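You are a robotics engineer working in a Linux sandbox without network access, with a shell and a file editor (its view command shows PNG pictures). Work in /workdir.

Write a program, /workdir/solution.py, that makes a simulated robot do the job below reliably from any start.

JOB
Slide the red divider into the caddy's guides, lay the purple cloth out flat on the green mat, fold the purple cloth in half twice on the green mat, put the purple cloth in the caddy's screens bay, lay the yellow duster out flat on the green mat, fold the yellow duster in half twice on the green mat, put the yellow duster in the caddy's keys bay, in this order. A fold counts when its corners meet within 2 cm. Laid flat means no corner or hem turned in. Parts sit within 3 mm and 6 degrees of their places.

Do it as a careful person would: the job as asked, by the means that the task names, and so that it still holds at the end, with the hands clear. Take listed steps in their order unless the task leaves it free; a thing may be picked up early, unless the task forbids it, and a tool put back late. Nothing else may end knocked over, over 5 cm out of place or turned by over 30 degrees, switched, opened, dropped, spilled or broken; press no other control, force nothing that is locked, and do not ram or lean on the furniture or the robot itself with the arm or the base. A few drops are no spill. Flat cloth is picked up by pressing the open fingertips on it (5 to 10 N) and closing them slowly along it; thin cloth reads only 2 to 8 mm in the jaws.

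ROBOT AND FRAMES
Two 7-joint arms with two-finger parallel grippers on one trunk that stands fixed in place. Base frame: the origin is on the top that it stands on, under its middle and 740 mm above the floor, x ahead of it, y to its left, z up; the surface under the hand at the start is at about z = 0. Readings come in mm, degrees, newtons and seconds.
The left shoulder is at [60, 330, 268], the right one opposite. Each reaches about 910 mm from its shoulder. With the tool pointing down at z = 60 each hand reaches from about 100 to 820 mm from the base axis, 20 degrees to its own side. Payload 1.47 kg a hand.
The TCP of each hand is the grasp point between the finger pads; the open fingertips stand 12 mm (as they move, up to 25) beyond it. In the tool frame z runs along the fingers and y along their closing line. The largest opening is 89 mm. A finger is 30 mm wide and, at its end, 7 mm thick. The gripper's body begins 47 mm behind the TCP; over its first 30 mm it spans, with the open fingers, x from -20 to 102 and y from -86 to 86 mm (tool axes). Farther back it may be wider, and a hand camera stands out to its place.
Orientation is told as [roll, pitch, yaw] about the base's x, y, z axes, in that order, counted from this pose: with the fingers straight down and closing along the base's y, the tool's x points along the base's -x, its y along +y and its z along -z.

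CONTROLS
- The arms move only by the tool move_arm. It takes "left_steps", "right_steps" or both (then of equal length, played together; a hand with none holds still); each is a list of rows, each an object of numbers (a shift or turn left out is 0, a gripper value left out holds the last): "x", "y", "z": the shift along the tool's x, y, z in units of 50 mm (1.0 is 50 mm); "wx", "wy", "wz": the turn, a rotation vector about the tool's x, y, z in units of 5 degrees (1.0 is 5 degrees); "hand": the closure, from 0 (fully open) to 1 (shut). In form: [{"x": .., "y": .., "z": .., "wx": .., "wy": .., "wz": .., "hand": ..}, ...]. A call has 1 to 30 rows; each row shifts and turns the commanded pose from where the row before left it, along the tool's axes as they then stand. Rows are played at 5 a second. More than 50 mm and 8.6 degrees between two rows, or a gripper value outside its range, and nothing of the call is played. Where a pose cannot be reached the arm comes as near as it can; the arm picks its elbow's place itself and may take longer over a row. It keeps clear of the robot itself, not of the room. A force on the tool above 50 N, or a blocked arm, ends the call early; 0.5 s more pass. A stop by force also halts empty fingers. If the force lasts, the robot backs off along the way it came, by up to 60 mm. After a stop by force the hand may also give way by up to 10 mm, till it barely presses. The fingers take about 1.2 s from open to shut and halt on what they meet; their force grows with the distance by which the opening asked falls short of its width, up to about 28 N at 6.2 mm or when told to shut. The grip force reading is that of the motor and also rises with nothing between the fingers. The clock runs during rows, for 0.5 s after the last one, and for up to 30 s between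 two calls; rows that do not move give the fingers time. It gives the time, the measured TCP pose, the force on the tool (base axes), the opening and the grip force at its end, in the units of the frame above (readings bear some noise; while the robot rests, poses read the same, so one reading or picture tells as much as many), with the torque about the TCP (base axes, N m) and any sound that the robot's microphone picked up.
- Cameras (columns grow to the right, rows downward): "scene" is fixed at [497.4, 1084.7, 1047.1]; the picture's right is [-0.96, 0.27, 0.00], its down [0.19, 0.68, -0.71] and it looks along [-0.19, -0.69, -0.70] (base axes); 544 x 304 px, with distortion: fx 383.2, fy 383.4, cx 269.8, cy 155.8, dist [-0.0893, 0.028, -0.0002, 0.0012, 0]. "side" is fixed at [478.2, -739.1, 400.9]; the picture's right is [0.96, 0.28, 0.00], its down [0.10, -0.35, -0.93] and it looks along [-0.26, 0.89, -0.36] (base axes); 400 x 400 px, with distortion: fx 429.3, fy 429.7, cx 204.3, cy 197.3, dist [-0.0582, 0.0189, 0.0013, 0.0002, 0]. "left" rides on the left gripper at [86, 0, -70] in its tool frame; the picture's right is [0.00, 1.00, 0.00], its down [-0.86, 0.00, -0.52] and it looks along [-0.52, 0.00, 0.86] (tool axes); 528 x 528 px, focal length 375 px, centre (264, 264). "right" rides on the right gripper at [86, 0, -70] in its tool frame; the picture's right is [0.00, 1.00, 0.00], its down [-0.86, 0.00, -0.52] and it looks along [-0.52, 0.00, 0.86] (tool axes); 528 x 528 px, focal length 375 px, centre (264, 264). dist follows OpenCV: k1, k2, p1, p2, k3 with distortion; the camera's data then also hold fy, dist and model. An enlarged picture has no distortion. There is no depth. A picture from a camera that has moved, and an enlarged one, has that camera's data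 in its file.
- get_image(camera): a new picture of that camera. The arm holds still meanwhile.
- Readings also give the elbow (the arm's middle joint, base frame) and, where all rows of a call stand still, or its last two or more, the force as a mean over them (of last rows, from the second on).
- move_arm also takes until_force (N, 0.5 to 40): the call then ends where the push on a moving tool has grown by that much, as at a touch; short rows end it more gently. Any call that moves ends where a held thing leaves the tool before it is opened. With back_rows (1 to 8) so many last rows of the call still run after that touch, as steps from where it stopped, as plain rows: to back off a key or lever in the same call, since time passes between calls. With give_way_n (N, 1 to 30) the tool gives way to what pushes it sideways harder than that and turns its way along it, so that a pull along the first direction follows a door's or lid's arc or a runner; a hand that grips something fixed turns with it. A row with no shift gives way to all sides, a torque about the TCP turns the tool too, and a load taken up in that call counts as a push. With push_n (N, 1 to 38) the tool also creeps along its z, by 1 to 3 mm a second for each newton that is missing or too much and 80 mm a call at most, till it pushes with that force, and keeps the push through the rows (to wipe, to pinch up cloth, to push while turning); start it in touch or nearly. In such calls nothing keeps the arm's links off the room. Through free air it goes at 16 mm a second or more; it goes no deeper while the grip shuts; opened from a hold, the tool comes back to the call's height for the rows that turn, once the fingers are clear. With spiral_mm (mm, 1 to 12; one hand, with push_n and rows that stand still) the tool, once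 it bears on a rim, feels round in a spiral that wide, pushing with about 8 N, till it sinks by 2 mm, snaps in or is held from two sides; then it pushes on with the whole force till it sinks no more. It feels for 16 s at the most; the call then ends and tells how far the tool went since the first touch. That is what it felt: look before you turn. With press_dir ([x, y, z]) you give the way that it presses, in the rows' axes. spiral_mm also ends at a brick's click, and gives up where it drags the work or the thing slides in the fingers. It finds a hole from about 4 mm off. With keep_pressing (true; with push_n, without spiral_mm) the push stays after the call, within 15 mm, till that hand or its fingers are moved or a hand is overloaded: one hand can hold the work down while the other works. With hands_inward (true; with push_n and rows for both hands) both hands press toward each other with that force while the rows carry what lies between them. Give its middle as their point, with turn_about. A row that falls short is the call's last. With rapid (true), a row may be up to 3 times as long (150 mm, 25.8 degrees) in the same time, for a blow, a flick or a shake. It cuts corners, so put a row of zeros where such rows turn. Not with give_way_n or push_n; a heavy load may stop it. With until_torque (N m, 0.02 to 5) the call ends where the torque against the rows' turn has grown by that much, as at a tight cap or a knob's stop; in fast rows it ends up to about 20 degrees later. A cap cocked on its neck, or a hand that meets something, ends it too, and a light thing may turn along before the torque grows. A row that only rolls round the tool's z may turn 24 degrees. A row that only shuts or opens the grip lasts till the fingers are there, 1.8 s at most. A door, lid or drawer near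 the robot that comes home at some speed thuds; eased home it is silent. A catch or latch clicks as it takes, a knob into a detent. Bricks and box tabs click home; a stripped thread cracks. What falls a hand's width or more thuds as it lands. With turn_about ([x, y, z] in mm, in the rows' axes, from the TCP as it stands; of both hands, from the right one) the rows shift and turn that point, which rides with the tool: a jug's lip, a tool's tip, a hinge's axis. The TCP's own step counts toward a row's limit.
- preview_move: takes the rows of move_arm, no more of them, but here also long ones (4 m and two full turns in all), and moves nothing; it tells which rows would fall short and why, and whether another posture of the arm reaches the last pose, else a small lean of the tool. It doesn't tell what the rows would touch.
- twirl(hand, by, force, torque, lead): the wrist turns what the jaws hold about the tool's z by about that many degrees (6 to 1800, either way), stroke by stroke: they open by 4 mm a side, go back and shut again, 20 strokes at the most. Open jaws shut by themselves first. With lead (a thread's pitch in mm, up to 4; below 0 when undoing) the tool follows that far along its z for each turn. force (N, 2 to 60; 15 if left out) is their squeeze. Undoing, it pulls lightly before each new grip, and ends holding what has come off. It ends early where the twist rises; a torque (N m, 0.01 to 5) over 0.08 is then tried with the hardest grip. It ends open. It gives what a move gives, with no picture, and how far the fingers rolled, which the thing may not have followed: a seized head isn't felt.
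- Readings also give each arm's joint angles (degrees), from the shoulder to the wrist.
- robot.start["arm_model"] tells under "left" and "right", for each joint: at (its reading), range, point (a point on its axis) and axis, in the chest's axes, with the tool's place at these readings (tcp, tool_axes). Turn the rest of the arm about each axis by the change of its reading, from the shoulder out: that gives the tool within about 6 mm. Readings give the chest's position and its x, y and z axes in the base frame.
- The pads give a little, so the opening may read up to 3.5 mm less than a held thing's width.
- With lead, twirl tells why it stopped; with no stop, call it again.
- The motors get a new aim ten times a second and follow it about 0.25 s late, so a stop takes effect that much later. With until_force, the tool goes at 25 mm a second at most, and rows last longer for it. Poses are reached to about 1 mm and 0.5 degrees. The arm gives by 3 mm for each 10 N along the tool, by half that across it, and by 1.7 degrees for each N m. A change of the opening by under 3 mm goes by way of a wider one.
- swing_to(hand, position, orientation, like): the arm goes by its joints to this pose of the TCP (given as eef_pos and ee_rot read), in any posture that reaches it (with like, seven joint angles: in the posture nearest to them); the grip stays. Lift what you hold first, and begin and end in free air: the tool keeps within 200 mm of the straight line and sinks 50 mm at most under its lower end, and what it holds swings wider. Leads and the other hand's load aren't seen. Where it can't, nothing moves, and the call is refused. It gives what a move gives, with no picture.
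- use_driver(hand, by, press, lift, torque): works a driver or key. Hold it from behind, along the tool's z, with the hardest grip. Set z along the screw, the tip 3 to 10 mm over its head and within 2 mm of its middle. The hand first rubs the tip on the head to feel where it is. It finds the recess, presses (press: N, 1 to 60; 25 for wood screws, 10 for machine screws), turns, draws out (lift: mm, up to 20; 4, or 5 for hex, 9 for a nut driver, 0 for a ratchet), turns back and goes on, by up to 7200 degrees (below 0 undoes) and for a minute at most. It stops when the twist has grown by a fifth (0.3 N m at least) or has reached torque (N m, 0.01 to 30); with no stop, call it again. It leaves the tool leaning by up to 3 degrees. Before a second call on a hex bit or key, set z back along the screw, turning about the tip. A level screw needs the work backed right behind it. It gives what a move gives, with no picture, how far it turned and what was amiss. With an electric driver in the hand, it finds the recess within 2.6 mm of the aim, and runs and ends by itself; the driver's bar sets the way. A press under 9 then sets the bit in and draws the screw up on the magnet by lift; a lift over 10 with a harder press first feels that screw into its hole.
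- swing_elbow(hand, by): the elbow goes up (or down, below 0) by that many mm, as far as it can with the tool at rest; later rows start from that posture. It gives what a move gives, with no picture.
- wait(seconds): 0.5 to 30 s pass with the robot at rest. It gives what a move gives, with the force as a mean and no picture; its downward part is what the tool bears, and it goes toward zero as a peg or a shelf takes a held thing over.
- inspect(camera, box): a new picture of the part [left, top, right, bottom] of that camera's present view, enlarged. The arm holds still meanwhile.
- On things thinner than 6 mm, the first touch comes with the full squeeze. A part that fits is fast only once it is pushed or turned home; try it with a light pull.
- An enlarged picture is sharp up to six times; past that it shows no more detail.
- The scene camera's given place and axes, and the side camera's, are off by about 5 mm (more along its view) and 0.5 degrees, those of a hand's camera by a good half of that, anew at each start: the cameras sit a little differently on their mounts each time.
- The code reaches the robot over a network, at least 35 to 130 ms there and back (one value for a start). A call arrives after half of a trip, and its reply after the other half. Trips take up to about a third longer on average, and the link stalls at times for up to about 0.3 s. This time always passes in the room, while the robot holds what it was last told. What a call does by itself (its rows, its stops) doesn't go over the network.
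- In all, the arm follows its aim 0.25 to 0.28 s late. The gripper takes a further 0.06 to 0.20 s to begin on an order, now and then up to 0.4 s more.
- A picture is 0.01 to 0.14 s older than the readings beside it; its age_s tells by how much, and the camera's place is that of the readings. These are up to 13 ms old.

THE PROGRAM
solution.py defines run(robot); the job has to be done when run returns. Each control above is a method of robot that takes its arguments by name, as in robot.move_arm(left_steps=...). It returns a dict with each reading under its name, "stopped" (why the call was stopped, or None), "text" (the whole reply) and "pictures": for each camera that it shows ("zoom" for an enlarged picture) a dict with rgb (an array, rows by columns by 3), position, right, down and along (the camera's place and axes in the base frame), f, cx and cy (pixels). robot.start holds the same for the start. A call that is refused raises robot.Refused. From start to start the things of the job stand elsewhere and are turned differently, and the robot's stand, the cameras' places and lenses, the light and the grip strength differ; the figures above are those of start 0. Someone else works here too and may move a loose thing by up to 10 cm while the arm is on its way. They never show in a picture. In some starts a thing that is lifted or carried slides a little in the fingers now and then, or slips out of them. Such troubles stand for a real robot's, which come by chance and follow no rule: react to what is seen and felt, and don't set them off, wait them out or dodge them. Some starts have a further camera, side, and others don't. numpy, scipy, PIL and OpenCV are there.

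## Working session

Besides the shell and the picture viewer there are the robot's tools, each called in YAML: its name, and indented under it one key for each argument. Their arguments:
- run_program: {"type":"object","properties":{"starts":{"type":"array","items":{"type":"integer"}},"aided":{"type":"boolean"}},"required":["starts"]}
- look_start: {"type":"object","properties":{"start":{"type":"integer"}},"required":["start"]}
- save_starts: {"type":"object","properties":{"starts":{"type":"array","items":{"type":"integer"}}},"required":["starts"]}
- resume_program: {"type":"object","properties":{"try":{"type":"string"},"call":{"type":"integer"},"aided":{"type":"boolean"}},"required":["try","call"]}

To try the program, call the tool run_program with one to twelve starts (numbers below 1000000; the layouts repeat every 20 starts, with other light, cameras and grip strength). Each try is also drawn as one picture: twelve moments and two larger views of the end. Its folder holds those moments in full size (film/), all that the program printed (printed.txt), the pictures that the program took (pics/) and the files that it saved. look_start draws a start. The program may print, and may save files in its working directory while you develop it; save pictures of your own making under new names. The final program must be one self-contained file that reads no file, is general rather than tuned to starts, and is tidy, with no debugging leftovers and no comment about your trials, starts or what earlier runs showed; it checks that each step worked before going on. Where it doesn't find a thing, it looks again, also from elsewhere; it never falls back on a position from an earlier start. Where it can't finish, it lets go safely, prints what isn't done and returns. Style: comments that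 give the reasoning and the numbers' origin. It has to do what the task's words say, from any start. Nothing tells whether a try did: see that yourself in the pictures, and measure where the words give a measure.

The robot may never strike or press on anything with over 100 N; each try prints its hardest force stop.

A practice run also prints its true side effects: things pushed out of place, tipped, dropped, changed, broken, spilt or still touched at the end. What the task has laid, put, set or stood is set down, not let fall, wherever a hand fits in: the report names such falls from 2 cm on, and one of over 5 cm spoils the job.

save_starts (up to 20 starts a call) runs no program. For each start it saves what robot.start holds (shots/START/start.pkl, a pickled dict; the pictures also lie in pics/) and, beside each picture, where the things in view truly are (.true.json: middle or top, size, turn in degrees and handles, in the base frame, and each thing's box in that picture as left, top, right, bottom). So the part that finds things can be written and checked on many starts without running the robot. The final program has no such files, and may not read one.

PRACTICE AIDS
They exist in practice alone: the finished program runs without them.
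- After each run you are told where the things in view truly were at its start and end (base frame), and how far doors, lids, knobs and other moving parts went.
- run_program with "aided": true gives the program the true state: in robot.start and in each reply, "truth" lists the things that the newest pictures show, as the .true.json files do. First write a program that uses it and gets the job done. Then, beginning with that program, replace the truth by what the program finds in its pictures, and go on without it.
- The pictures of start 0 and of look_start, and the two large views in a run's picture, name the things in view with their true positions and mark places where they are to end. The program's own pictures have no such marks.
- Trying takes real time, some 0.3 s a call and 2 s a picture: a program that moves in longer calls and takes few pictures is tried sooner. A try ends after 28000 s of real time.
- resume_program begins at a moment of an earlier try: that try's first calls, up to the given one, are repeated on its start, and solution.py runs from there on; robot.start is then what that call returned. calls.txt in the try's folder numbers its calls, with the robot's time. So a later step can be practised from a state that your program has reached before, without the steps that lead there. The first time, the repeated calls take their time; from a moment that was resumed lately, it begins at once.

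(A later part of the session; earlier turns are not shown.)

```bash
cd /workdir; grep wall runs/*/printed.txt; cat $(ls -d runs/* | tail -1)/printed.txt; grep OPEN runs/*/printed.txt
```

```text
runs/004_start0/printed.txt:wall 1797946216.0534575
runs/004_start0/printed.txt:wall 1797946248.5850732
runs/004_start10/printed.txt:wall 1797946215.4521005
runs/004_start10/printed.txt:wall 1797946245.8957937
runs/004_start11/printed.txt:wall 1797946214.7619298
runs/004_start11/printed.txt:wall 1797946241.4346952
runs/004_start2/printed.txt:wall 1797946220.7716572
runs/004_start2/printed.txt:wall 1797946251.6279423
wall 1797946220.7716572
move 12 rows  t=3.0 real=1.9 l [400.7, 299.1, 149.3] [-0.4, 0.0, -90.3] F[0.8, -0.6, -0.5] o88.9 g0.2 r [328.2, -20.6, 198.5] [0.3, 0.0, -90.2] F[-0.1, 0.9, -0.9] o89.0 g0.1 
move 12 rows  t=6.0 real=1.8 l [399.5, 301.7, 61.7] [0.2, 0.4, -179.7] F[0.7, 0.4, 0.3] o88.9 g0.1 
move 3 rows  t=7.2 real=1.1 l [399.7, 299.8, 37.3] [0.1, 0.3, -179.6] F[0.2, -0.1, 0.0] o88.9 g0.1 
move 13 rows  t=9.8 real=1.6 l [401.2, 299.4, 14.4] [0.1, 0.3, -179.6] F[0.0, 0.0, 0.5] o88.9 g0.1 stopped in row 10 (left hand): the force on the tool changed by as much as was asked; the commanded pose now lies on the row's line, as far along as the tool got
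OPEN 89 89.2 [401.2, 299.5, 14.2] [-1.28, -0.64, 6.27] 11.3
move 3 rows  t=12.5 real=1.0 l [398.1, 299.6, 34.9] [0.2, 0.6, -179.6] F[0.7, -0.5, -0.6] o60.1 g0.0 
move 12 rows  t=14.2 real=1.5 l [400.0, 299.8, 23.5] [0.2, 0.5, -179.6] F[0.1, -0.8, 1.1] o60.1 g0.1 stopped in row 6 (left hand): the force on the tool changed by as much as was asked; the commanded pose now lies on the row's line, as far along as the tool got
OPEN 60 60.3 [400.1, 299.9, 23.2] [-1.54, -0.19, 5.52] 15.8
move 3 rows  t=16.9 real=0.7 l [398.9, 300.4, 32.9] [0.1, 0.3, -179.6] F[0.3, 0.0, -0.4] o39.9 g0.0 
move 11 rows  t=18.4 real=1.1 l [399.7, 299.7, 26.3] [0.0, 0.2, -179.6] F[0.6, -0.1, 0.8] o39.9 g0.1 stopped in row 4 (left hand): the force on the tool changed by as much as was asked; the commanded pose now lies on the row's line, as far along as the tool got
OPEN 40 39.9 [399.8, 299.7, 26.3] [-2.39, -0.12, 6.29] 19.9
move 3 rows  t=21.1 real=0.7 l [400.3, 299.6, 34.6] [0.2, 0.5, -179.6] F[-0.7, 0.3, 0.0] o24.8 g0.1 
move 12 rows  t=22.5 real=1.1 l [400.3, 300.4, 27.3] [0.2, 0.4, -179.5] F[-0.7, -0.3, 1.0] o24.8 g0.1 stopped in row 4 (left hand): the force on the tool changed by as much as was asked; the commanded pose now lies on the row's line, as far along as the tool got
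OPEN 25 25.3 [400.4, 300.2, 27.2] [-1.99, 0.05, 5.91] 24.1
move 3 rows  t=25.3 real=0.7 l [398.7, 299.7, 33.5] [0.1, 0.1, -179.5] F[0.2, 0.1, -0.1] o0.0 g22.8 
move 12 rows  t=26.9 real=1.5 l [399.3, 299.5, 26.4] [0.1, 0.1, -179.4] F[-0.9, 0.1, 1.2] o0.0 g22.9 stopped in row 5 (left hand): the force on the tool changed by as much as was asked; the commanded pose now lies on the row's line, as far along as the tool got
OPEN 0 0.0 [399.3, 299.5, 26.4] [-2.38, 0.36, 6.29] 28.4
move 3 rows  t=29.6 real=1.2 l [400.5, 301.3, 38.4] [-0.2, 0.6, -179.5] F[0.5, -0.7, -0.4] o39.6 g0.0 
left [380 300  27] [160 300  27] 12 real 0.3 {'stopped': None, 'text': "left hand would fall short: row 7, 8, 9, 10, 11, 12 (row 7: the arm would meet the robot's body; short by 4.0 mm and 0.0 degrees; no clear posture reaches the last pose from here; it does with the tool turned by [-21.0, 21.0, 0.0] degrees about the base axes)", 'left hand would fall short': "row 7, 8, 9, 10, 11, 12 (row 7: the arm would meet the robot's body; short by 4.0 mm and 0.0 degrees; no clear posture reaches the last pose from here; it does with the tool turned by [-21.0, 21.0, 0.0] degrees about the base axes)"}
left [380 300 270] [160 300 270] 12 real 0.1 {'stopped': None, 'text': 'every row is in reach', 'every row is in reach': ''}
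left [380 300 400] [160 300 400] 12 real 0.3 {'stopped': None, 'text': 'every row is in reach', 'every row is in reach': ''}
move 9 rows  t=32.4 real=2.0 l [400.9, 600.2, 248.4] [0.0, -0.3, -149.9] F[-0.4, 0.0, 0.0] o39.6 g0.1 
right [450 100  27] [450 380  27] 15 real 0.5 {'stopped': None, 'text': 'right hand would fall short: row 11, 12, 13, 14, 15 (row 11: the arm is stretched; short by 20.0 mm and 0.0 degrees; no clear posture reaches the last pose from here)', 'right hand would fall short': 'row 11, 12, 13, 14, 15 (row 11: the arm is stretched; short by 20.0 mm and 0.0 degrees; no clear posture reaches the last pose from here)'}
right [450 100 270] [450 380 270] 15 real 0.5 {'stopped': None, 'text': 'right hand would fall short: row 8, 9, 10, 11, 12, 13, 14, 15 (row 8: the arm is stretched; short by 18.0 mm and 0.0 degrees; no clear posture reaches the last pose from here)', 'right hand would fall short': 'row 8, 9, 10, 11, 12, 13, 14, 15 (row 8: the arm is stretched; short by 18.0 mm and 0.0 degrees; no clear posture reaches the last pose from here)'}
right [450   0 400] [450 280 400] 15 real 0.5 {'stopped': None, 'text': 'right hand would fall short: row 8, 9, 10, 11, 12, 13, 14, 15 (row 8: the arm is stretched; short by 10.0 mm and 0.0 degrees; no clear posture reaches the last pose from here)', 'right hand would fall short': 'row 8, 9, 10, 11, 12, 13, 14, 15 (row 8: the arm is stretched; short by 10.0 mm and 0.0 degrees; no clear posture reaches the last pose from here)'}
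right [210 100  27] [210 380  27] 15 real 0.6 {'stopped': None, 'text': "right hand would fall short: row 11, 12, 13, 14, 15 (row 11: the arm would meet the robot's body; short by 22.0 mm and 0.0 degrees; no clear posture reaches the last pose from here; it does with the tool turned by [21.0, 21.0, 0.0] degrees about the base axes)", 'right hand would fall short': "row 11, 12, 13, 14, 15 (row 11: the arm would meet the robot's body; short by 22.0 mm and 0.0 degrees; no clear posture reaches the last pose from here; it does with the tool turned by [21.0, 21.0, 0.0] degrees about the base axes)"}
move 7 rows  t=35.3 real=1.8 l [447.8, 300.8, 200.7] [-0.1, 0.1, 179.8] F[0.4, -0.3, -1.1] o39.6 g0.0 
move 4 rows  t=36.9 real=1.6 l [449.7, 298.3, 39.9] [0.1, 0.0, 179.9] F[0.7, 0.3, -0.6] o39.6 g0.0 
right [210 100  27] [210 380  27] 15 real 0.7 {'stopped': None, 'text': "right hand would fall short: row 11, 12, 13, 14, 15 (row 11: the arm would meet the robot's body; short by 23.0 mm and 0.0 degrees; no clear posture reaches the last pose from here; it does with the tool turned by [21.0, 21.0, 0.0] degrees about the base axes)", 'right hand would fall short': "row 11, 12, 13, 14, 15 (row 11: the arm would meet the robot's body; short by 23.0 mm and 0.0 degrees; no clear posture reaches the last pose from here; it does with the tool turned by [21.0, 21.0, 0.0] degrees about the base axes)"}
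wall 1797946251.6279423
runs/004_start0/printed.txt:OPEN 89 89.4 [401.1, 300.5, 13.9] [0.0, -0.84, 5.4] 11.4
runs/004_start0/printed.txt:OPEN 60 60.5 [400.5, 298.7, 23.2] [-2.07, -0.1, 6.33] 16.0
runs/004_start0/printed.txt:OPEN 40 40.2 [399.4, 299.3, 26.3] [-2.57, -0.02, 6.28] 20.2
runs/004_start0/printed.txt:OPEN 25 24.7 [400.8, 299.7, 27.2] [-2.83, 0.02, 6.12] 24.3
runs/004_start0/printed.txt:OPEN 0 0.0 [399.1, 299.6, 26.3] [-2.39, 0.47, 6.14] 28.7
runs/004_start10/printed.txt:OPEN 89 89.0 [402.5, 300.1, 14.2] [-2.29, -0.03, 5.9] 11.6
runs/004_start10/printed.txt:OPEN 60 59.9 [400.2, 299.1, 23.0] [-2.66, 0.14, 5.59] 16.2
runs/004_start10/printed.txt:OPEN 40 39.8 [400.1, 300.2, 26.4] [-2.26, 0.13, 5.67] 20.6
runs/004_start10/printed.txt:OPEN 25 24.7 [399.7, 300.3, 27.1] [-2.38, -0.13, 5.93] 25.0
runs/004_start10/printed.txt:OPEN 0 0.0 [400.6, 300.0, 26.3] [-2.71, 0.26, 5.62] 29.4
runs/004_start11/printed.txt:OPEN 89 89.3 [399.6, 302.0, 14.1] [-2.03, 0.36, 6.17] 11.3
runs/004_start11/printed.txt:OPEN 60 60.5 [399.5, 300.3, 23.0] [-1.0, 0.28, 5.43] 16.0
runs/004_start11/printed.txt:OPEN 40 40.1 [400.4, 300.3, 26.2] [-1.6, -0.06, 5.32] 20.3
runs/004_start11/printed.txt:OPEN 25 24.8 [400.4, 299.8, 27.2] [-2.01, 0.15, 6.11] 24.6
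runs/004_start11/printed.txt:OPEN 0 0.0 [399.2, 300.5, 26.3] [-2.1, 0.13, 6.35] 29.0
runs/004_start2/printed.txt:OPEN 89 89.2 [401.2, 299.5, 14.2] [-1.28, -0.64, 6.27] 11.3
runs/004_start2/printed.txt:OPEN 60 60.3 [400.1, 299.9, 23.2] [-1.54, -0.19, 5.52] 15.8
runs/004_start2/printed.txt:OPEN 40 39.9 [399.8, 299.7, 26.3] [-2.39, -0.12, 6.29] 19.9
runs/004_start2/printed.txt:OPEN 25 25.3 [400.4, 300.2, 27.2] [-1.99, 0.05, 5.91] 24.1
runs/004_start2/printed.txt:OPEN 0 0.0 [399.3, 299.5, 26.4] [-2.38, 0.36, 6.29] 28.4
```

```bash
cd /workdir; grep -v "real 0.[0-9] {" runs/004_start10/printed.txt | cut -c1-400 | head -8; python3 -c "import sys; print(sys.version)"; ls $(python3 -c "import numpy,os; print(os.path.dirname(os.path.dirname(numpy.__file__)))")
```

```text
wall 1797946215.4521005
move 12 rows  t=3.1 real=3.1 l [400.4, 299.3, 150.8] [-0.1, 0.0, -90.1] F[0.2, 0.5, -0.1] o88.7 g0.1 r [330.6, -21.2, 200.0] [0.0, -0.1, -90.2] F[-0.8, -0.3, -0.4] o89.0 g0.1 
move 12 rows  t=6.2 real=2.2 l [398.8, 300.5, 58.2] [0.1, 0.0, -179.8] F[-0.2, -0.7, 0.2] o88.7 g0.1 
move 3 rows  t=7.4 real=1.0 l [398.9, 300.5, 37.1] [0.1, 0.0, -179.6] F[0.0, 0.2, -0.7] o88.7 g0.2 
move 13 rows  t=10.0 real=1.5 l [402.5, 300.1, 14.3] [0.0, 0.0, -179.6] F[-0.3, 0.5, 0.2] o88.7 g0.0 stopped in row 10 (left hand): the force on the tool changed by as much as was asked; the commanded pose now lies on the row's line, as far along as the tool got
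OPEN 89 89.0 [402.5, 300.1, 14.2] [-2.29, -0.03, 5.9] 11.6
move 3 rows  t=12.8 real=1.0 l [400.2, 299.4, 34.4] [-0.1, 0.0, -179.9] F[0.0, -0.8, -1.1] o59.6 g0.1 
move 12 rows  t=14.6 real=1.1 l [400.2, 299.2, 23.2] [0.0, 0.0, -179.9] F[-1.3, 0.0, 1.1] o59.9 g0.1 stopped in row 6 (left hand): the force on the tool changed by as much as was asked; the commanded pose now lies on the row's line, as far along as the tool got
3.13.15 (main, Aug  5 2026, 12:25:43) [GCC 15.3.0]
OpenGL
PIL
__pycache__
absl
absl_py-2.2.2.dist-info
etils
etils-1.12.0.dist-info
fsspec
fsspec-2024.12.0.dist-info
glfw
glfw-2.10.0.dist-info
importlib_resources
importlib_resources-6.4.4.dist-info
mujoco
mujoco-3.10.0.dist-info
mujoco.libs
numpy
numpy-2.3.5.dist-info
numpy.libs
pillow-12.3.0.dist-info
pillow.libs
pyopengl-3.1.10.dist-info
scipy
scipy-1.16.1.dist-info
scipy.libs
typing_extensions-4.15.0.dist-info
typing_extensions.py
zipp
zipp-3.21.0.dist-info
```

View /workdir/runs/004_start10/film.png

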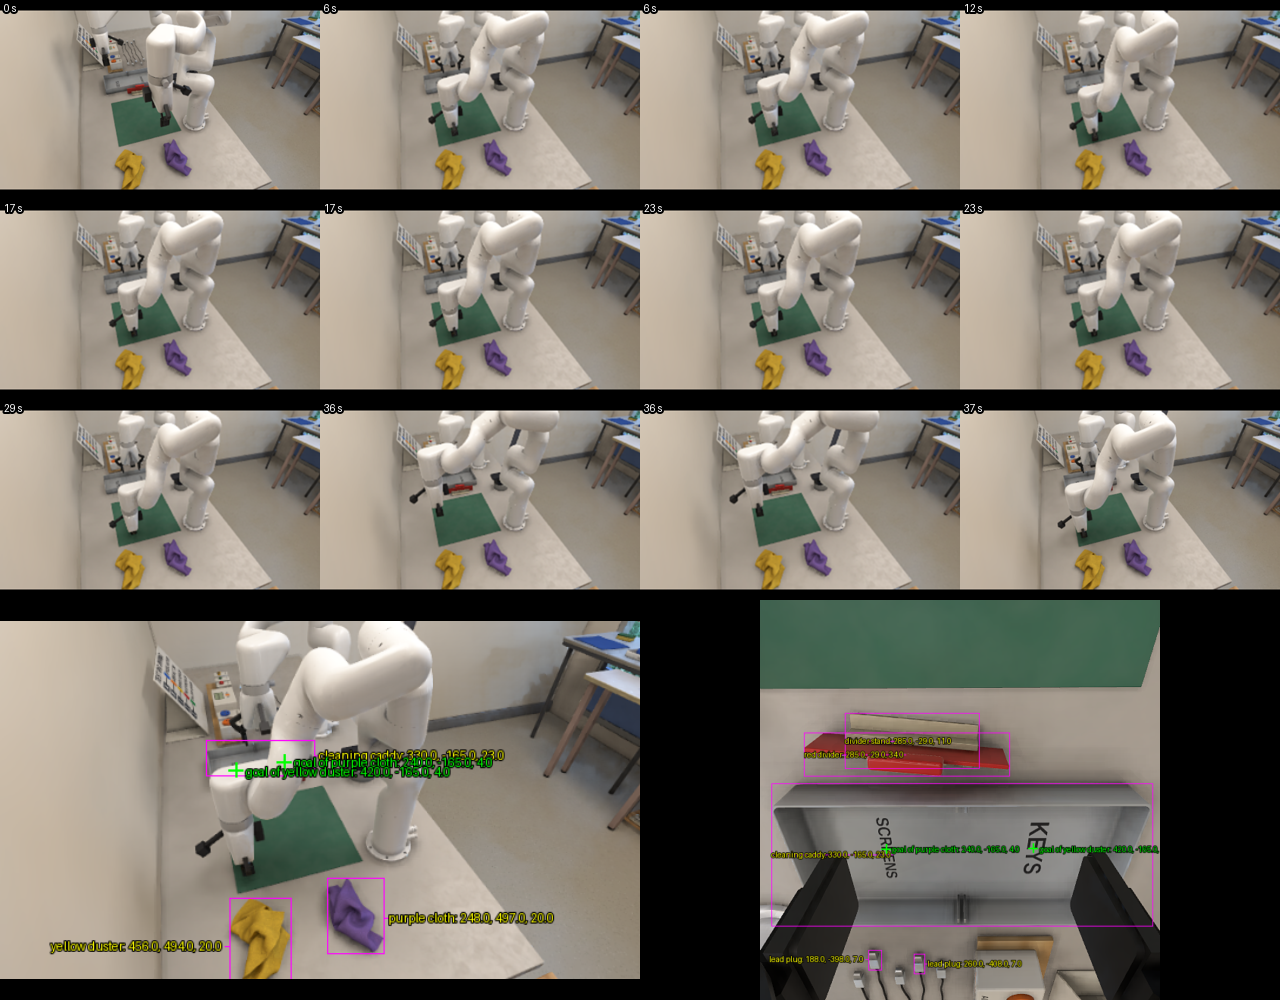

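```bash
cd /workdir; grep -v "real 0.[0-9] {" runs/004_start10/printed.txt | cut -c1-600 | tail -n +17
```

```text
move 12 rows  t=27.8 real=0.9 l [400.5, 300.1, 26.3] [0.0, -0.1, -179.9] F[-0.8, 0.0, 0.9] o0.0 g23.0 stopped in row 4 (left hand): the force on the tool changed by as much as was asked; the commanded pose now lies on the row's line, as far along as the tool got
OPEN 0 0.0 [400.6, 300.0, 26.3] [-2.71, 0.26, 5.62] 29.4
move 3 rows  t=30.6 real=0.9 l [400.0, 301.0, 38.0] [0.0, -0.1, -179.9] F[0.2, 0.3, 0.1] o40.0 g0.0 
move 9 rows  t=33.3 real=2.2 l [399.6, 599.0, 250.9] [0.0, 0.0, -149.9] F[0.1, 0.1, 0.3] o40.0 g0.0 
move 7 rows  t=35.9 real=1.4 l [448.2, 299.3, 199.9] [-0.2, 0.2, 179.9] F[-0.4, 0.3, 0.2] o40.0 g0.1 
move 4 rows  t=37.3 real=1.2 l [452.0, 297.5, 41.0] [0.2, -0.1, 179.9] F[0.0, 0.2, -0.1] o40.0 g0.1 
wall 1797946245.8957937
```

```bash
cd /workdir; grep -v "real 0.[0-9] {" runs/004_start10/printed.txt | cut -c1-600 | sed -n 9,16p
```

```text
OPEN 60 59.9 [400.2, 299.1, 23.0] [-2.66, 0.14, 5.59] 16.2
move 3 rows  t=17.5 real=0.7 l [399.9, 300.3, 33.8] [0.0, -0.1, -179.9] F[0.1, -0.2, -0.3] o39.8 g0.1 
move 12 rows  t=19.0 real=1.1 l [400.1, 300.2, 26.4] [0.0, -0.1, -179.9] F[0.5, 0.7, 1.2] o39.8 g0.4 stopped in row 5 (left hand): the force on the tool changed by as much as was asked; the commanded pose now lies on the row's line, as far along as the tool got
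OPEN 40 39.8 [400.1, 300.2, 26.4] [-2.26, 0.13, 5.67] 20.6
move 3 rows  t=21.9 real=0.9 l [399.9, 300.1, 34.3] [0.0, -0.1, -179.9] F[-0.2, 0.4, 0.0] o24.7 g0.1 
move 12 rows  t=23.4 real=0.8 l [399.7, 300.3, 27.1] [0.0, -0.1, -179.9] F[-1.2, 0.4, 0.5] o24.7 g0.1 stopped in row 5 (left hand): the force on the tool passed its limit at 50 N (the readings are from after the stop); the commanded pose is now the measured one
OPEN 25 24.7 [399.7, 300.3, 27.1] [-2.38, -0.13, 5.93] 25.0
move 3 rows  t=26.3 real=0.7 l [400.5, 300.3, 34.5] [0.0, -0.1, -179.9] F[0.1, 0.0, 0.1] o0.0 g23.0 
```

```bash
cd /workdir && cat > dev/base.py <<'EOF'
import time, pickle
import numpy as np
import cv2
from scipy.spatial.transform import Rotation as Rot

DOWN = np.diag([-1.0, 1.0, -1.0])
HANDS = ("left", "right")
SHOULDER = {"left": np.array([60.0, 330.0]), "right": np.array([60.0, -330.0])}
TIP = 25.0
np.set_printoptions(precision=1, suppress=True, linewidth=200)
_log = open("log.txt", "w")
def log(*a):
    print(*a, file=_log); _log.flush()

def unit(v):
    v = np.asarray(v, float); return v / (np.linalg.norm(v) + 1e-12)
def heading(v): return float(np.degrees(np.arctan2(v[1], v[0])))
def toward(a): return np.array([np.cos(np.radians(a)), np.sin(np.radians(a))])
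def perp(v): return np.array([-v[1], v[0]])
def at(xy, z): return np.array([xy[0], xy[1], z], float)
def closure(mm): return float(np.clip(1 - mm / 89.0, 0, 1))

def axes(q):
    """q = x, y, z, yaw, leanx, leany: lean = the way that the wrist stands off the TCP, degrees."""
    return Rot.from_rotvec([-q[5], q[4], 0], degrees=True).as_matrix() @ Rot.from_euler("z", q[3], degrees=True).as_matrix() @ DOWN

def W(p=None, yaw=None, lean=None, o=None, z=None, n=1):
    return dict(p=p, yaw=yaw, lean=lean, o=o, z=z, n=n)

class Arms:
    def __init__(self, robot):
        self.robot = robot
        self.last = robot.start
        self.q = {}
        for h in HANDS: self.sync(h)
    def measured(self, h):
        r = self.last
        p = np.array(r[h + "_eef_pos"], float)
        R = Rot.from_euler("xyz", r[h + "_ee_rot"], degrees=True).as_matrix()
        up = R[:, 2]; lean = unit(up[:2]) * np.degrees(np.arccos(np.clip(up[2], -1, 1)))
        yaw = heading((Rot.from_rotvec([lean[1], -lean[0], 0], degrees=True).as_matrix() @ R)[:, 0])
        return np.array([*p, self.wrap(h, p, yaw), *lean])
    def wrap(self, h, p, yaw, period=360):
        mid = heading(np.asarray(p)[:2] - SHOULDER[h]) - 180
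        return mid + (yaw - mid + period / 2) % period - period / 2
    def sync(self, h): self.q[h] = self.measured(h)
    def go(self, step=45.0, turn=8.0, rest=0, **kw):
        paths = {h: kw.pop(h) for h in HANDS if h in kw}
        paths = {h: ([p] if isinstance(p, dict) else p) for h, p in paths.items()}
        cur = {h: self.q[h].copy() for h in paths}
        rows = {h: [] for h in paths}
        for k in range(max(len(p) for p in paths.values())):
            n = 1; leg = {}
            for h, p in paths.items():
                w = p[k] if k < len(p) else W()
                q = cur[h].copy()
                if w["p"] is not None: q[:len(w["p"])] = w["p"]
                if w["z"] is not None: q[2] = w["z"]
                if w["yaw"] is not None: q[3] = w["yaw"]
                if w["lean"] is not None: q[4:] = w["lean"]
                d = q - cur[h]
                n = max(n, w["n"], int(np.ceil(np.linalg.norm(d[:3]) / step)), int(np.ceil(np.linalg.norm(d[3:]) / turn)))
                leg[h] = (q, w["o"])
            for h, (q, g) in leg.items():
                for i in range(n):
                    a, b = cur[h] + (q - cur[h]) * i / n, cur[h] + (q - cur[h]) * (i + 1) / n
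                    Ra = axes(a)
                    row = dict(zip(("x", "y", "z", "wx", "wy", "wz"), map(float, [*(Ra.T @ (b - a)[:3] / 50), *(Rot.from_matrix(Ra.T @ axes(b)).as_rotvec(degrees=True) / 5)])))
                    if g is not None: row["hand"] = closure(g)
                    rows[h].append(row)
                cur[h] = q
        for h in rows: rows[h] += [{"x": 0.0}] * rest
        n = len(next(iter(rows.values())))
        for i in range(0, n, 30):
            t0 = time.time()
            r = self.last = self.robot.move_arm(**{h + "_steps": rows[h][i:i + 30] for h in rows}, **kw)
            log("move", min(30, n - i), "t=%.1f real=%.1f" % (r["t"], time.time() - t0), *["%s %s e%s F%s o%s" % (h[0], self.measured(h), self.measured(h)[:3] - cur[h][:3], r.get(h + "_mean force", r[h + "_contact_force"]), r[h + "_opening"]) for h in rows], (r["stopped"] or "")[:110], *[(k, v) for k, v in r.items() if "short" in k or "sound" in k or "heard" in k])
            if r["stopped"]: break
        self.q.update(cur)
        for h in rows:
            m = self.measured(h)
            if r["stopped"] or np.linalg.norm(m[:3] - cur[h][:3]) > 10: self.sync(h)
            elif "push_n" in kw: self.q[h][2] = m[2]
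        return r

_n = [0]
def keep(r, tag=""):
    pickle.dump(r, open("k%03d_%s.pkl" % (_n[0], tag), "wb")); _n[0] += 1
    return r
def truth(r, name):
    for x in r.get("truth") or []:
        if x["name"] == name: return x
def tlog(r, name):
    t = truth(r, name)
    if t: log("   TRUTH", np.array(t["own_corners"]).astype(int).tolist(), "open", t["lies_open"], "top", t["top_z"], "mid", t["centre"], {k: v for k, v in t.items() if k not in ("name", "own_corners", "lies_open", "top_z", "centre", "corners")})
    return t
def proj(pic, P):
    d = np.asarray(P, float) - pic["position"]
    z = d @ pic["along"]
    return np.stack([pic["cx"] + pic["f"] * (d @ pic["right"]) / z, pic["cy"] + pic["f"] * (d @ pic["down"]) / z], -1), z
def peek(robot, cam, P, size, name=None, cams={}):
    if cam not in cams:
        cams[cam] = robot.start["pictures"].get(cam) or robot.get_image(camera=cam)["pictures"][cam]
    pic = cams[cam]
    uv, z = proj(pic, P); h = size / 2 * pic["f"] / z
    H, Wd = pic["rgb"].shape[:2]
    u = np.clip(uv[0], h, Wd - h); v = np.clip(uv[1], h, H - h)
    r = robot.inspect(camera=cam, box=[int(max(0,u - h)), int(max(0,v - h)), int(min(Wd,u + h)), int(min(H,v + h))])
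    if name: return tlog(r, name)
LAYOUT = [[342.8, 519.5],[428.2, 476.9],[342.8, 509.7],[392.3, 506.8],[375.0, 519.6],[385.7, 511.6],[422.2, 481.9],[372.7, 483.8],[454.0, 471.3],[418.1, 439.2],[309.3, 476.6],[396.0, 482.5],[354.7, 452.3],[372.1, 516.8],[299.9, 387.1],[368.6, 491.9],[364.2, 527.2],[388.9, 509.4],[394.5, 505.0],[387.1, 510.8]]
def layout(robot):
    return int(np.argmin(np.linalg.norm(np.array(LAYOUT) - robot.start["left_eef_pos"][:2], axis=1)))

def eye(cam, yaw, pitch=19.0):
    """Waypoint that puts the hand's camera at cam."""
    lean = toward(yaw) * pitch
    return W(np.asarray(cam, float) - axes([0, 0, 0, yaw, *lean]) @ [86, 0, -70], yaw, lean, 89)

def survey(A, h, xy, name, yaw=-180, height=450, base=120, tag="top"):
    out = []
    side = perp(toward(yaw))
    sg = 1 if (A.q[h][:2] - xy) @ side > 0 else -1
    for s in ((sg, -sg) if base else (0,)):
        A.go(**{h: eye(at(xy + side * s * base / 2, height), yaw)}, rest=1)
        out.append(A.robot.get_image(camera=h))
        if base:
            u = proj(out[-1]["pictures"][h], at(xy, 0))[0][0]
            out.append(A.robot.inspect(camera=h, box=[int(u - 180), 0, int(u + 180), 360]))
    keep(out, tag)
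    return tlog(out[-1], name)

def pinch(A, spots, opening=36, force=6, floor=2.0, rows=6):
    """spots: hand -> (xy, yaw[, slide])"""
    A.go(**{h: [W(at(s[0], max(80, min(A.q[h][2], 130))), s[1], (0, 0), opening), W(z=floor + TIP + 10, n=3), W(z=floor + TIP + 4, n=2)] for h, s in spots.items()})
    A.go(**{h: [W(n=2)] + [W(s[0] + (s[2] if len(s) > 2 else 0) * f, o=opening * (1 - f)) for f in np.linspace(0, 1, rows + 1)[1:]] for h, s in spots.items()}, push_n=force, rest=1)
    return {h: A.last[h + "_opening"] for h in spots}
EOF
cat > dev/e4.py <<'EOF'
def run(robot):
    A = Arms(robot); k = [0,2,6,7,8,10,11,12].index(layout(robot)); T0=time.time()
    N = "purple cloth" if k < 4 else "yellow duster"
    t = truth(robot.start, N); c = np.array(t["centre"][:2]) + [[0,0],[0,0],[0,-50],[0,50]][k%4]
    yaw = -180 if k % 4 == 0 else -90
    A.go(left=W(at(c, 120), yaw, o=60), right=W([330, -200, 250], -150))
    A.go(left=W(z=42), step=20)
    A.go(left=W(o=0), rest=1)
    A.go(left=[W(z=380), W([340, 330, 380], -180)], step=35)
    t = peek(robot, "side", [340,330,220], 500, N)
    for it in range(3):
        C = np.array(t["own_corners"]); i = np.argmin(C[:, 2]); drop = A.q["left"][2] - TIP - C[i, 2]
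        d = np.array([0, -1.0]) if it % 2 == 0 else np.array([0, 1.0]); mid = np.array([340, 190])
        A.go(left=[W(at(mid - d * drop / 2, drop + TIP)), W(at(mid + d * (drop / 2-20), TIP + 25)), W(at(mid + d * (drop / 2-10), TIP + 10))], step=30)
        A.go(left=[W(o=50), W(z=100)])
        t = survey(A, "left", mid, N)
        if it == 2: break
        C = np.array(t["own_corners"]); inw = unit(np.array(t["centre"][:2]) - C[i, :2])
        p = C[i, :2] + inw * 22
        yaw = A.wrap("left", p, heading(inw) + (90 if k % 2 else 0), 180)
        log("PINCH", pinch(A, {"left": (p, yaw)}))
        robot.get_image(camera="left")
        A.go(left=[W(at(p + inw * 100, 300)), W(at(mid + d * 170, 440))], step=35)
        t = peek(robot, "scene", A.q["left"][:3] - [0,0,200], 500, N)
    log("REAL", time.time()-T0)
EOF
cat dev/base.py dev/e4.py > solution.py
```

```text
(no output)
```

run_program:
  starts: [0,2,6,7,8,10,11,12]
  aided: true

```text
start 0: the program ran to its end; ended at 73 s after 39 calls; force stops 0; side effects: none; picture: runs/005_start0/film.png
truly, at the start (base frame, mm): red divider middle [303.0, -27.0, 34.0], turned -1.0 degrees; purple cloth middle [249.0, 497.0, 20.0], its own corners [[263.0, 506.0, 1.0], [242.0, 410.0, 1.0], [243.0, 420.0, 2.0], [193.0, 580.0, 1.0]], 21% lying open; green mat top [320.0, 190.0, 2.0], turned 90.0 degrees; caddy's screens bay top [240.0, -165.0, 4.0], turned -90.0 degrees; yellow duster middle [456.0, 494.0, 20.0], its own corners [[497.0, 484.0, 1.0], [463.0, 382.0, 1.0], [393.0, 466.0, 38.0], [493.0, 584.0, 1.0]], 28% lying open; caddy's keys bay top [420.0, -165.0, 4.0], turned -90.0 degrees; divider stand middle [303.0, -27.0, 11.0], turned -1.0 degrees; cleaning caddy middle [330.0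, -165.0, 23.0], turned -90.0 degrees
truly, at the end (base frame, mm): red divider middle [303.0, -27.0, 34.0], turned -1.0 degrees; purple cloth middle [351.0, 169.0, 17.0], its own corners [[394.0, 226.0, 3.0], [334.0, 179.0, 3.0], [338.0, 173.0, 3.0], [291.0, 233.0, 5.0]], 21% lying open; green mat top [320.0, 190.0, 2.0], turned 90.0 degrees; caddy's screens bay top [240.0, -165.0, 4.0], turned -90.0 degrees; yellow duster middle [456.0, 494.0, 20.0], its own corners [[497.0, 484.0, 1.0], [463.0, 382.0, 1.0], [393.0, 466.0, 38.0], [493.0, 584.0, 1.0]], 28% lying open; caddy's keys bay top [420.0, -165.0, 4.0], turned -90.0 degrees; cleaning caddy middle [330.0, -165.0, 23.0], turned -90.0 degrees; divider stand middle [303.0, -27.0, 11.0], turned -1.0 degrees; lead plug middle [260.0, -408.0, 7.0], turned 0.0 degrees; lead plug middle [296.0, -428.0, 7.0], turned 0.0 degrees; lead plug middle [188.0, -398.0, 7.0], turned 0.0 degrees; lead plug middle [224.0, -448.0, 7.0], turned 0.0 degrees; lead plug middle [152.0, -458.0, 7.0], turned 0.0 degrees

start 2: the program ran to its end; ended at 74 s after 39 calls; force stops 0; side effects: none; picture: runs/005_start2/film.png
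truly, at the start (base frame, mm): red divider middle [270.0, -32.0, 34.0], turned -4.0 degrees; purple cloth middle [249.0, 497.0, 20.0], its own corners [[263.0, 506.0, 1.0], [242.0, 410.0, 1.0], [243.0, 420.0, 2.0], [193.0, 580.0, 1.0]], 21% lying open; green mat top [320.0, 190.0, 2.0], turned 90.0 degrees; caddy's screens bay top [240.0, -165.0, 4.0], turned -90.0 degrees; yellow duster middle [456.0, 494.0, 20.0], its own corners [[497.0, 484.0, 1.0], [463.0, 382.0, 1.0], [393.0, 466.0, 38.0], [493.0, 584.0, 1.0]], 28% lying open; caddy's keys bay top [420.0, -165.0, 4.0], turned -90.0 degrees; divider stand middle [270.0, -32.0, 11.0], turned -4.0 degrees; cleaning caddy middle [330.0, -165.0, 23.0], turned -90.0 degrees
truly, at the end (base frame, mm): red divider middle [270.0, -32.0, 34.0], turned -4.0 degrees; purple cloth middle [341.0, 193.0, 16.0], its own corners [[341.0, 160.0, 14.0], [263.0, 190.0, 5.0], [272.0, 151.0, 3.0], [317.0, 232.0, 27.0]], 23% lying open; green mat top [320.0, 190.0, 2.0], turned 90.0 degrees; caddy's screens bay top [240.0, -165.0, 4.0], turned -90.0 degrees; yellow duster middle [456.0, 494.0, 20.0], its own corners [[497.0, 484.0, 1.0], [463.0, 382.0, 1.0], [393.0, 466.0, 38.0], [493.0, 584.0, 1.0]], 28% lying open; caddy's keys bay top [420.0, -165.0, 4.0], turned -90.0 degrees; cleaning caddy middle [330.0, -165.0, 23.0], turned -90.0 degrees; divider stand middle [270.0, -32.0, 11.0], turned -4.0 degrees; lead plug middle [260.0, -408.0, 7.0], turned 0.0 degrees; lead plug middle [296.0, -428.0, 7.0], turned 0.0 degrees; lead plug middle [188.0, -398.0, 7.0], turned 0.0 degrees; lead plug middle [224.0, -448.0, 7.0], turned 0.0 degrees; lead plug middle [152.0, -458.0, 7.0], turned 0.0 degrees

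start 6: the program ran to its end; ended at 76 s after 39 calls; force stops 0; side effects: none; picture: runs/005_start6/film.png
truly, at the start (base frame, mm): red divider middle [260.0, -25.0, 34.0], turned -7.0 degrees; purple cloth middle [249.0, 497.0, 20.0], its own corners [[263.0, 506.0, 1.0], [242.0, 410.0, 1.0], [243.0, 420.0, 2.0], [193.0, 580.0, 1.0]], 21% lying open; green mat top [320.0, 190.0, 2.0], turned 90.0 degrees; caddy's screens bay top [240.0, -165.0, 4.0], turned -90.0 degrees; yellow duster middle [456.0, 494.0, 20.0], its own corners [[497.0, 484.0, 1.0], [463.0, 382.0, 1.0], [393.0, 466.0, 38.0], [493.0, 584.0, 1.0]], 28% lying open; caddy's keys bay top [420.0, -165.0, 4.0], turned -90.0 degrees; divider stand middle [260.0, -25.0, 11.0], turned -7.0 degrees; cleaning caddy middle [330.0, -165.0, 23.0], turned -90.0 degrees
truly, at the end (base frame, mm): red divider middle [260.0, -25.0, 34.0], turned -7.0 degrees; purple cloth middle [345.0, 208.0, 15.0], its own corners [[342.0, 262.0, 15.0], [327.0, 95.0, 7.0], [385.0, 273.0, 53.0], [361.0, 333.0, 4.0]], 39% lying open; green mat top [320.0, 190.0, 2.0], turned 90.0 degrees; caddy's screens bay top [240.0, -165.0, 4.0], turned -90.0 degrees; yellow duster middle [456.0, 494.0, 20.0], its own corners [[497.0, 484.0, 1.0], [463.0, 382.0, 1.0], [393.0, 466.0, 38.0], [493.0, 584.0, 1.0]], 28% lying open; caddy's keys bay top [420.0, -165.0, 4.0], turned -90.0 degrees; cleaning caddy middle [330.0, -165.0, 23.0], turned -90.0 degrees; divider stand middle [260.0, -25.0, 11.0], turned -7.0 degrees; lead plug middle [260.0, -408.0, 7.0], turned 0.0 degrees; lead plug middle [296.0, -428.0, 7.0], turned 0.0 degrees; lead plug middle [188.0, -398.0, 7.0], turned 0.0 degrees; lead plug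 middle [224.0, -448.0, 7.0], turned 0.0 degrees; lead plug middle [152.0, -458.0, 7.0], turned 0.0 degrees

start 7: the program ran to its end; ended at 66 s after 39 calls; force stops 0; side effects: none; picture: runs/005_start7/film.png
truly, at the start (base frame, mm): red divider middle [314.0, -27.0, 34.0], turned -2.0 degrees; purple cloth middle [248.0, 497.0, 20.0], its own corners [[263.0, 506.0, 1.0], [242.0, 410.0, 1.0], [242.0, 420.0, 2.0], [193.0, 580.0, 1.0]], 21% lying open; green mat top [320.0, 190.0, 2.0], turned 90.0 degrees; caddy's screens bay top [240.0, -165.0, 4.0], turned -90.0 degrees; yellow duster middle [456.0, 494.0, 20.0], its own corners [[497.0, 484.0, 1.0], [463.0, 382.0, 1.0], [393.0, 466.0, 38.0], [493.0, 584.0, 1.0]], 28% lying open; caddy's keys bay top [420.0, -165.0, 4.0], turned -90.0 degrees; divider stand middle [314.0, -27.0, 11.0], turned -2.0 degrees; cleaning caddy middle [330.0, -165.0, 23.0], turned -90.0 degrees
truly, at the end (base frame, mm): red divider middle [314.0, -27.0, 34.0], turned -2.0 degrees; purple cloth middle [343.0, 192.0, 12.0], its own corners [[359.0, 184.0, 5.0], [357.0, 348.0, 3.0], [325.0, 172.0, 3.0], [327.0, 44.0, 3.0]], 55% lying open; green mat top [320.0, 190.0, 2.0], turned 90.0 degrees; caddy's screens bay top [240.0, -165.0, 4.0], turned -90.0 degrees; yellow duster middle [456.0, 494.0, 20.0], its own corners [[497.0, 484.0, 1.0], [463.0, 382.0, 1.0], [393.0, 466.0, 38.0], [493.0, 584.0, 1.0]], 28% lying open; caddy's keys bay top [420.0, -165.0, 4.0], turned -90.0 degrees; cleaning caddy middle [330.0, -165.0, 23.0], turned -90.0 degrees; divider stand middle [314.0, -27.0, 11.0], turned -2.0 degrees; lead plug middle [260.0, -408.0, 7.0], turned 0.0 degrees; lead plug middle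 [296.0, -428.0, 7.0], turned 0.0 degrees; lead plug middle [188.0, -398.0, 7.0], turned 0.0 degrees; lead plug middle [224.0, -448.0, 7.0], turned 0.0 degrees; lead plug middle [152.0, -458.0, 7.0], turned 0.0 degrees

start 8: the program ran to its end; ended at 72 s after 39 calls; force stops 0; side effects: none; picture: runs/005_start8/film.png
truly, at the start (base frame, mm): red divider middle [296.0, -26.0, 34.0], turned -5.0 degrees; purple cloth middle [249.0, 497.0, 20.0], its own corners [[263.0, 506.0, 1.0], [242.0, 410.0, 1.0], [243.0, 420.0, 2.0], [193.0, 580.0, 1.0]], 21% lying open; green mat top [320.0, 190.0, 2.0], turned 90.0 degrees; caddy's screens bay top [240.0, -165.0, 4.0], turned -90.0 degrees; yellow duster middle [456.0, 494.0, 20.0], its own corners [[497.0, 484.0, 1.0], [463.0, 382.0, 1.0], [393.0, 466.0, 38.0], [493.0, 584.0, 1.0]], 28% lying open; caddy's keys bay top [420.0, -165.0, 4.0], turned -90.0 degrees; divider stand middle [296.0, -26.0, 11.0], turned -5.0 degrees; cleaning caddy middle [330.0, -165.0, 23.0], turned -90.0 degrees
truly, at the end (base frame, mm): red divider middle [296.0, -26.0, 34.0], turned -5.0 degrees; purple cloth middle [249.0, 497.0, 20.0], its own corners [[263.0, 506.0, 1.0], [242.0, 410.0, 1.0], [243.0, 420.0, 2.0], [193.0, 580.0, 1.0]], 21% lying open; green mat top [320.0, 190.0, 2.0], turned 90.0 degrees; caddy's screens bay top [240.0, -165.0, 4.0], turned -90.0 degrees; yellow duster middle [338.0, 227.0, 13.0], its own corners [[346.0, 358.0, 29.0], [327.0, 254.0, 8.0], [335.0, 52.0, 3.0], [331.0, 273.0, 3.0]], 51% lying open; caddy's keys bay top [420.0, -165.0, 4.0], turned -90.0 degrees; cleaning caddy middle [330.0, -165.0, 23.0], turned -90.0 degrees; divider stand middle [296.0,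 -26.0, 11.0], turned -5.0 degrees; lead plug middle [260.0, -408.0, 7.0], turned 0.0 degrees; lead plug middle [296.0, -428.0, 7.0], turned 0.0 degrees; lead plug middle [188.0, -398.0, 7.0], turned 0.0 degrees; lead plug middle [224.0, -448.0, 7.0], turned 0.0 degrees; lead plug middle [152.0, -458.0, 7.0], turned 0.0 degrees

start 10: the program ran to its end; ended at 75 s after 39 calls; force stops 1, the hardest at 50 N; side effects: none; picture: runs/005_start10/film.png
truly, at the start (base frame, mm): red divider middle [285.0, -29.0, 34.0], turned -6.0 degrees; purple cloth middle [248.0, 497.0, 20.0], its own corners [[263.0, 506.0, 1.0], [242.0, 410.0, 1.0], [242.0, 420.0, 2.0], [193.0, 580.0, 1.0]], 21% lying open; green mat top [320.0, 190.0, 2.0], turned 90.0 degrees; caddy's screens bay top [240.0, -165.0, 4.0], turned -90.0 degrees; yellow duster middle [456.0, 494.0, 20.0], its own corners [[497.0, 484.0, 1.0], [463.0, 382.0, 1.0], [393.0, 466.0, 38.0], [493.0, 584.0, 1.0]], 28% lying open; caddy's keys bay top [420.0, -165.0, 4.0], turned -90.0 degrees; divider stand middle [285.0, -29.0, 11.0], turned -6.0 degrees; cleaning caddy middle [330.0, -165.0, 23.0], turned -90.0 degrees
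truly, at the end (base frame, mm): red divider middle [286.0, -40.0, 34.0], turned -15.0 degrees; purple cloth middle [248.0, 497.0, 20.0], its own corners [[263.0, 506.0, 1.0], [242.0, 410.0, 1.0], [242.0, 420.0, 2.0], [193.0, 580.0, 1.0]], 21% lying open; green mat top [320.0, 190.0, 2.0], turned 90.0 degrees; caddy's screens bay top [240.0, -167.0, 4.0], turned -90.0 degrees; yellow duster middle [341.0, 166.0, 18.0], its own corners [[334.0, 266.0, 3.0], [244.0, 196.0, 14.0], [308.0, 175.0, 19.0], [393.0, 229.0, 3.0]], 28% lying open; caddy's keys bay top [420.0, -167.0, 4.0], turned -90.0 degrees; cleaning caddy middle [330.0, -167.0, 23.0], turned -90.0 degrees; divider stand middle [286.0, -40.0, 11.0], turned -15.0 degrees; lead plug middle [260.0, -408.0, 7.0], turned 0.0 degrees; lead plug middle [296.0, -428.0, 7.0], turned 0.0 degrees; lead plug middle [188.0, -398.0, 7.0], turned 0.0 degrees; lead plug middle [224.0, -448.0, 7.0], turned 0.0 degrees; lead plug middle [152.0, -458.0, 7.0], turned 0.0 degrees

start 11: the program ran to its end; ended at 74 s after 39 calls; force stops 0; side effects: none; picture: runs/005_start11/film.png
truly, at the start (base frame, mm): red divider middle [230.0, -26.0, 34.0], turned -6.0 degrees; purple cloth middle [249.0, 497.0, 20.0], its own corners [[263.0, 506.0, 1.0], [242.0, 410.0, 1.0], [243.0, 420.0, 2.0], [193.0, 580.0, 1.0]], 21% lying open; green mat top [320.0, 190.0, 2.0], turned 90.0 degrees; caddy's screens bay top [240.0, -165.0, 4.0], turned -90.0 degrees; yellow duster middle [456.0, 494.0, 20.0], its own corners [[497.0, 484.0, 1.0], [463.0, 382.0, 1.0], [393.0, 466.0, 38.0], [493.0, 584.0, 1.0]], 28% lying open; divider stand middle [230.0, -26.0, 11.0], turned -6.0 degrees; cleaning caddy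 middle [330.0, -165.0, 23.0], turned -90.0 degrees
truly, at the end (base frame, mm): red divider middle [230.0, -26.0, 34.0], turned -6.0 degrees; purple cloth middle [249.0, 497.0, 20.0], its own corners [[263.0, 506.0, 1.0], [242.0, 410.0, 1.0], [243.0, 420.0, 2.0], [193.0, 580.0, 1.0]], 21% lying open; green mat top [320.0, 190.0, 2.0], turned 90.0 degrees; caddy's screens bay top [240.0, -165.0, 4.0], turned -90.0 degrees; yellow duster middle [343.0, 167.0, 14.0], its own corners [[303.0, 126.0, 11.0], [393.0, 13.0, 1.0], [368.0, 125.0, 3.0], [318.0, 302.0, 13.0]], 38% lying open; caddy's keys bay top [420.0, -165.0, 4.0], turned -90.0 degrees; cleaning caddy middle [330.0, -165.0, 23.0], turned -90.0 degrees; divider stand middle [230.0, -26.0, 11.0], turned -6.0 degrees; lead plug middle [260.0, -408.0, 7.0], turned 0.0 degrees; lead plug middle [296.0, -428.0, 7.0], turned 0.0 degrees; lead plug middle [188.0, -398.0, 7.0], turned 0.0 degrees; lead plug middle [224.0, -448.0, 7.0], turned 0.0 degrees; lead plug middle [152.0, -458.0, 7.0], turned 0.0 degrees

start 12: the program ran to its end; ended at 76 s after 39 calls; force stops 0; side effects: none; picture: runs/005_start12/film.png
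truly, at the start (base frame, mm): red divider middle [273.0, -20.0, 34.0], turned 2.0 degrees; purple cloth middle [249.0, 497.0, 20.0], its own corners [[263.0, 506.0, 1.0], [242.0, 410.0, 1.0], [243.0, 420.0, 2.0], [193.0, 580.0, 1.0]], 21% lying open; green mat top [320.0, 190.0, 2.0], turned 90.0 degrees; caddy's screens bay top [240.0, -165.0, 4.0], turned -90.0 degrees; yellow duster middle [456.0, 494.0, 20.0], its own corners [[497.0, 484.0, 1.0], [463.0, 382.0, 1.0], [393.0, 466.0, 38.0], [493.0, 584.0, 1.0]], 28% lying open; caddy's keys bay top [420.0, -165.0, 4.0], turned -90.0 degrees; divider stand middle [273.0, -20.0, 11.0], turned 2.0 degrees; cleaning caddy middle [330.0, -165.0, 23.0], turned -90.0 degrees
truly, at the end (base frame, mm): red divider middle [273.0, -20.0, 34.0], turned 2.0 degrees; purple cloth middle [249.0, 497.0, 20.0], its own corners [[263.0, 506.0, 1.0], [242.0, 410.0, 1.0], [243.0, 420.0, 2.0], [193.0, 580.0, 1.0]], 21% lying open; green mat top [320.0, 190.0, 2.0], turned 90.0 degrees; caddy's screens bay top [240.0, -165.0, 4.0], turned -90.0 degrees; yellow duster middle [318.0, 189.0, 12.0], its own corners [[413.0, 260.0, 3.0], [284.0, 313.0, 3.0], [330.0, 227.0, 3.0], [338.0, 58.0, 3.0]], 44% lying open; caddy's keys bay top [420.0, -165.0, 4.0], turned -90.0 degrees; cleaning caddy middle [330.0, -165.0, 23.0], turned -90.0 degrees; divider stand middle [273.0, -20.0, 11.0], turned 2.0 degrees; lead plug middle [260.0, -408.0, 7.0], turned 0.0 degrees; lead plug middle [296.0, -428.0, 7.0], turned 0.0 degrees; lead plug middle [188.0, -398.0, 7.0], turned 0.0 degrees; lead plug middle [224.0, -448.0, 7.0], turned 0.0 degrees; lead plug middle [152.0, -458.0, 7.0], turned 0.0 degrees
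```

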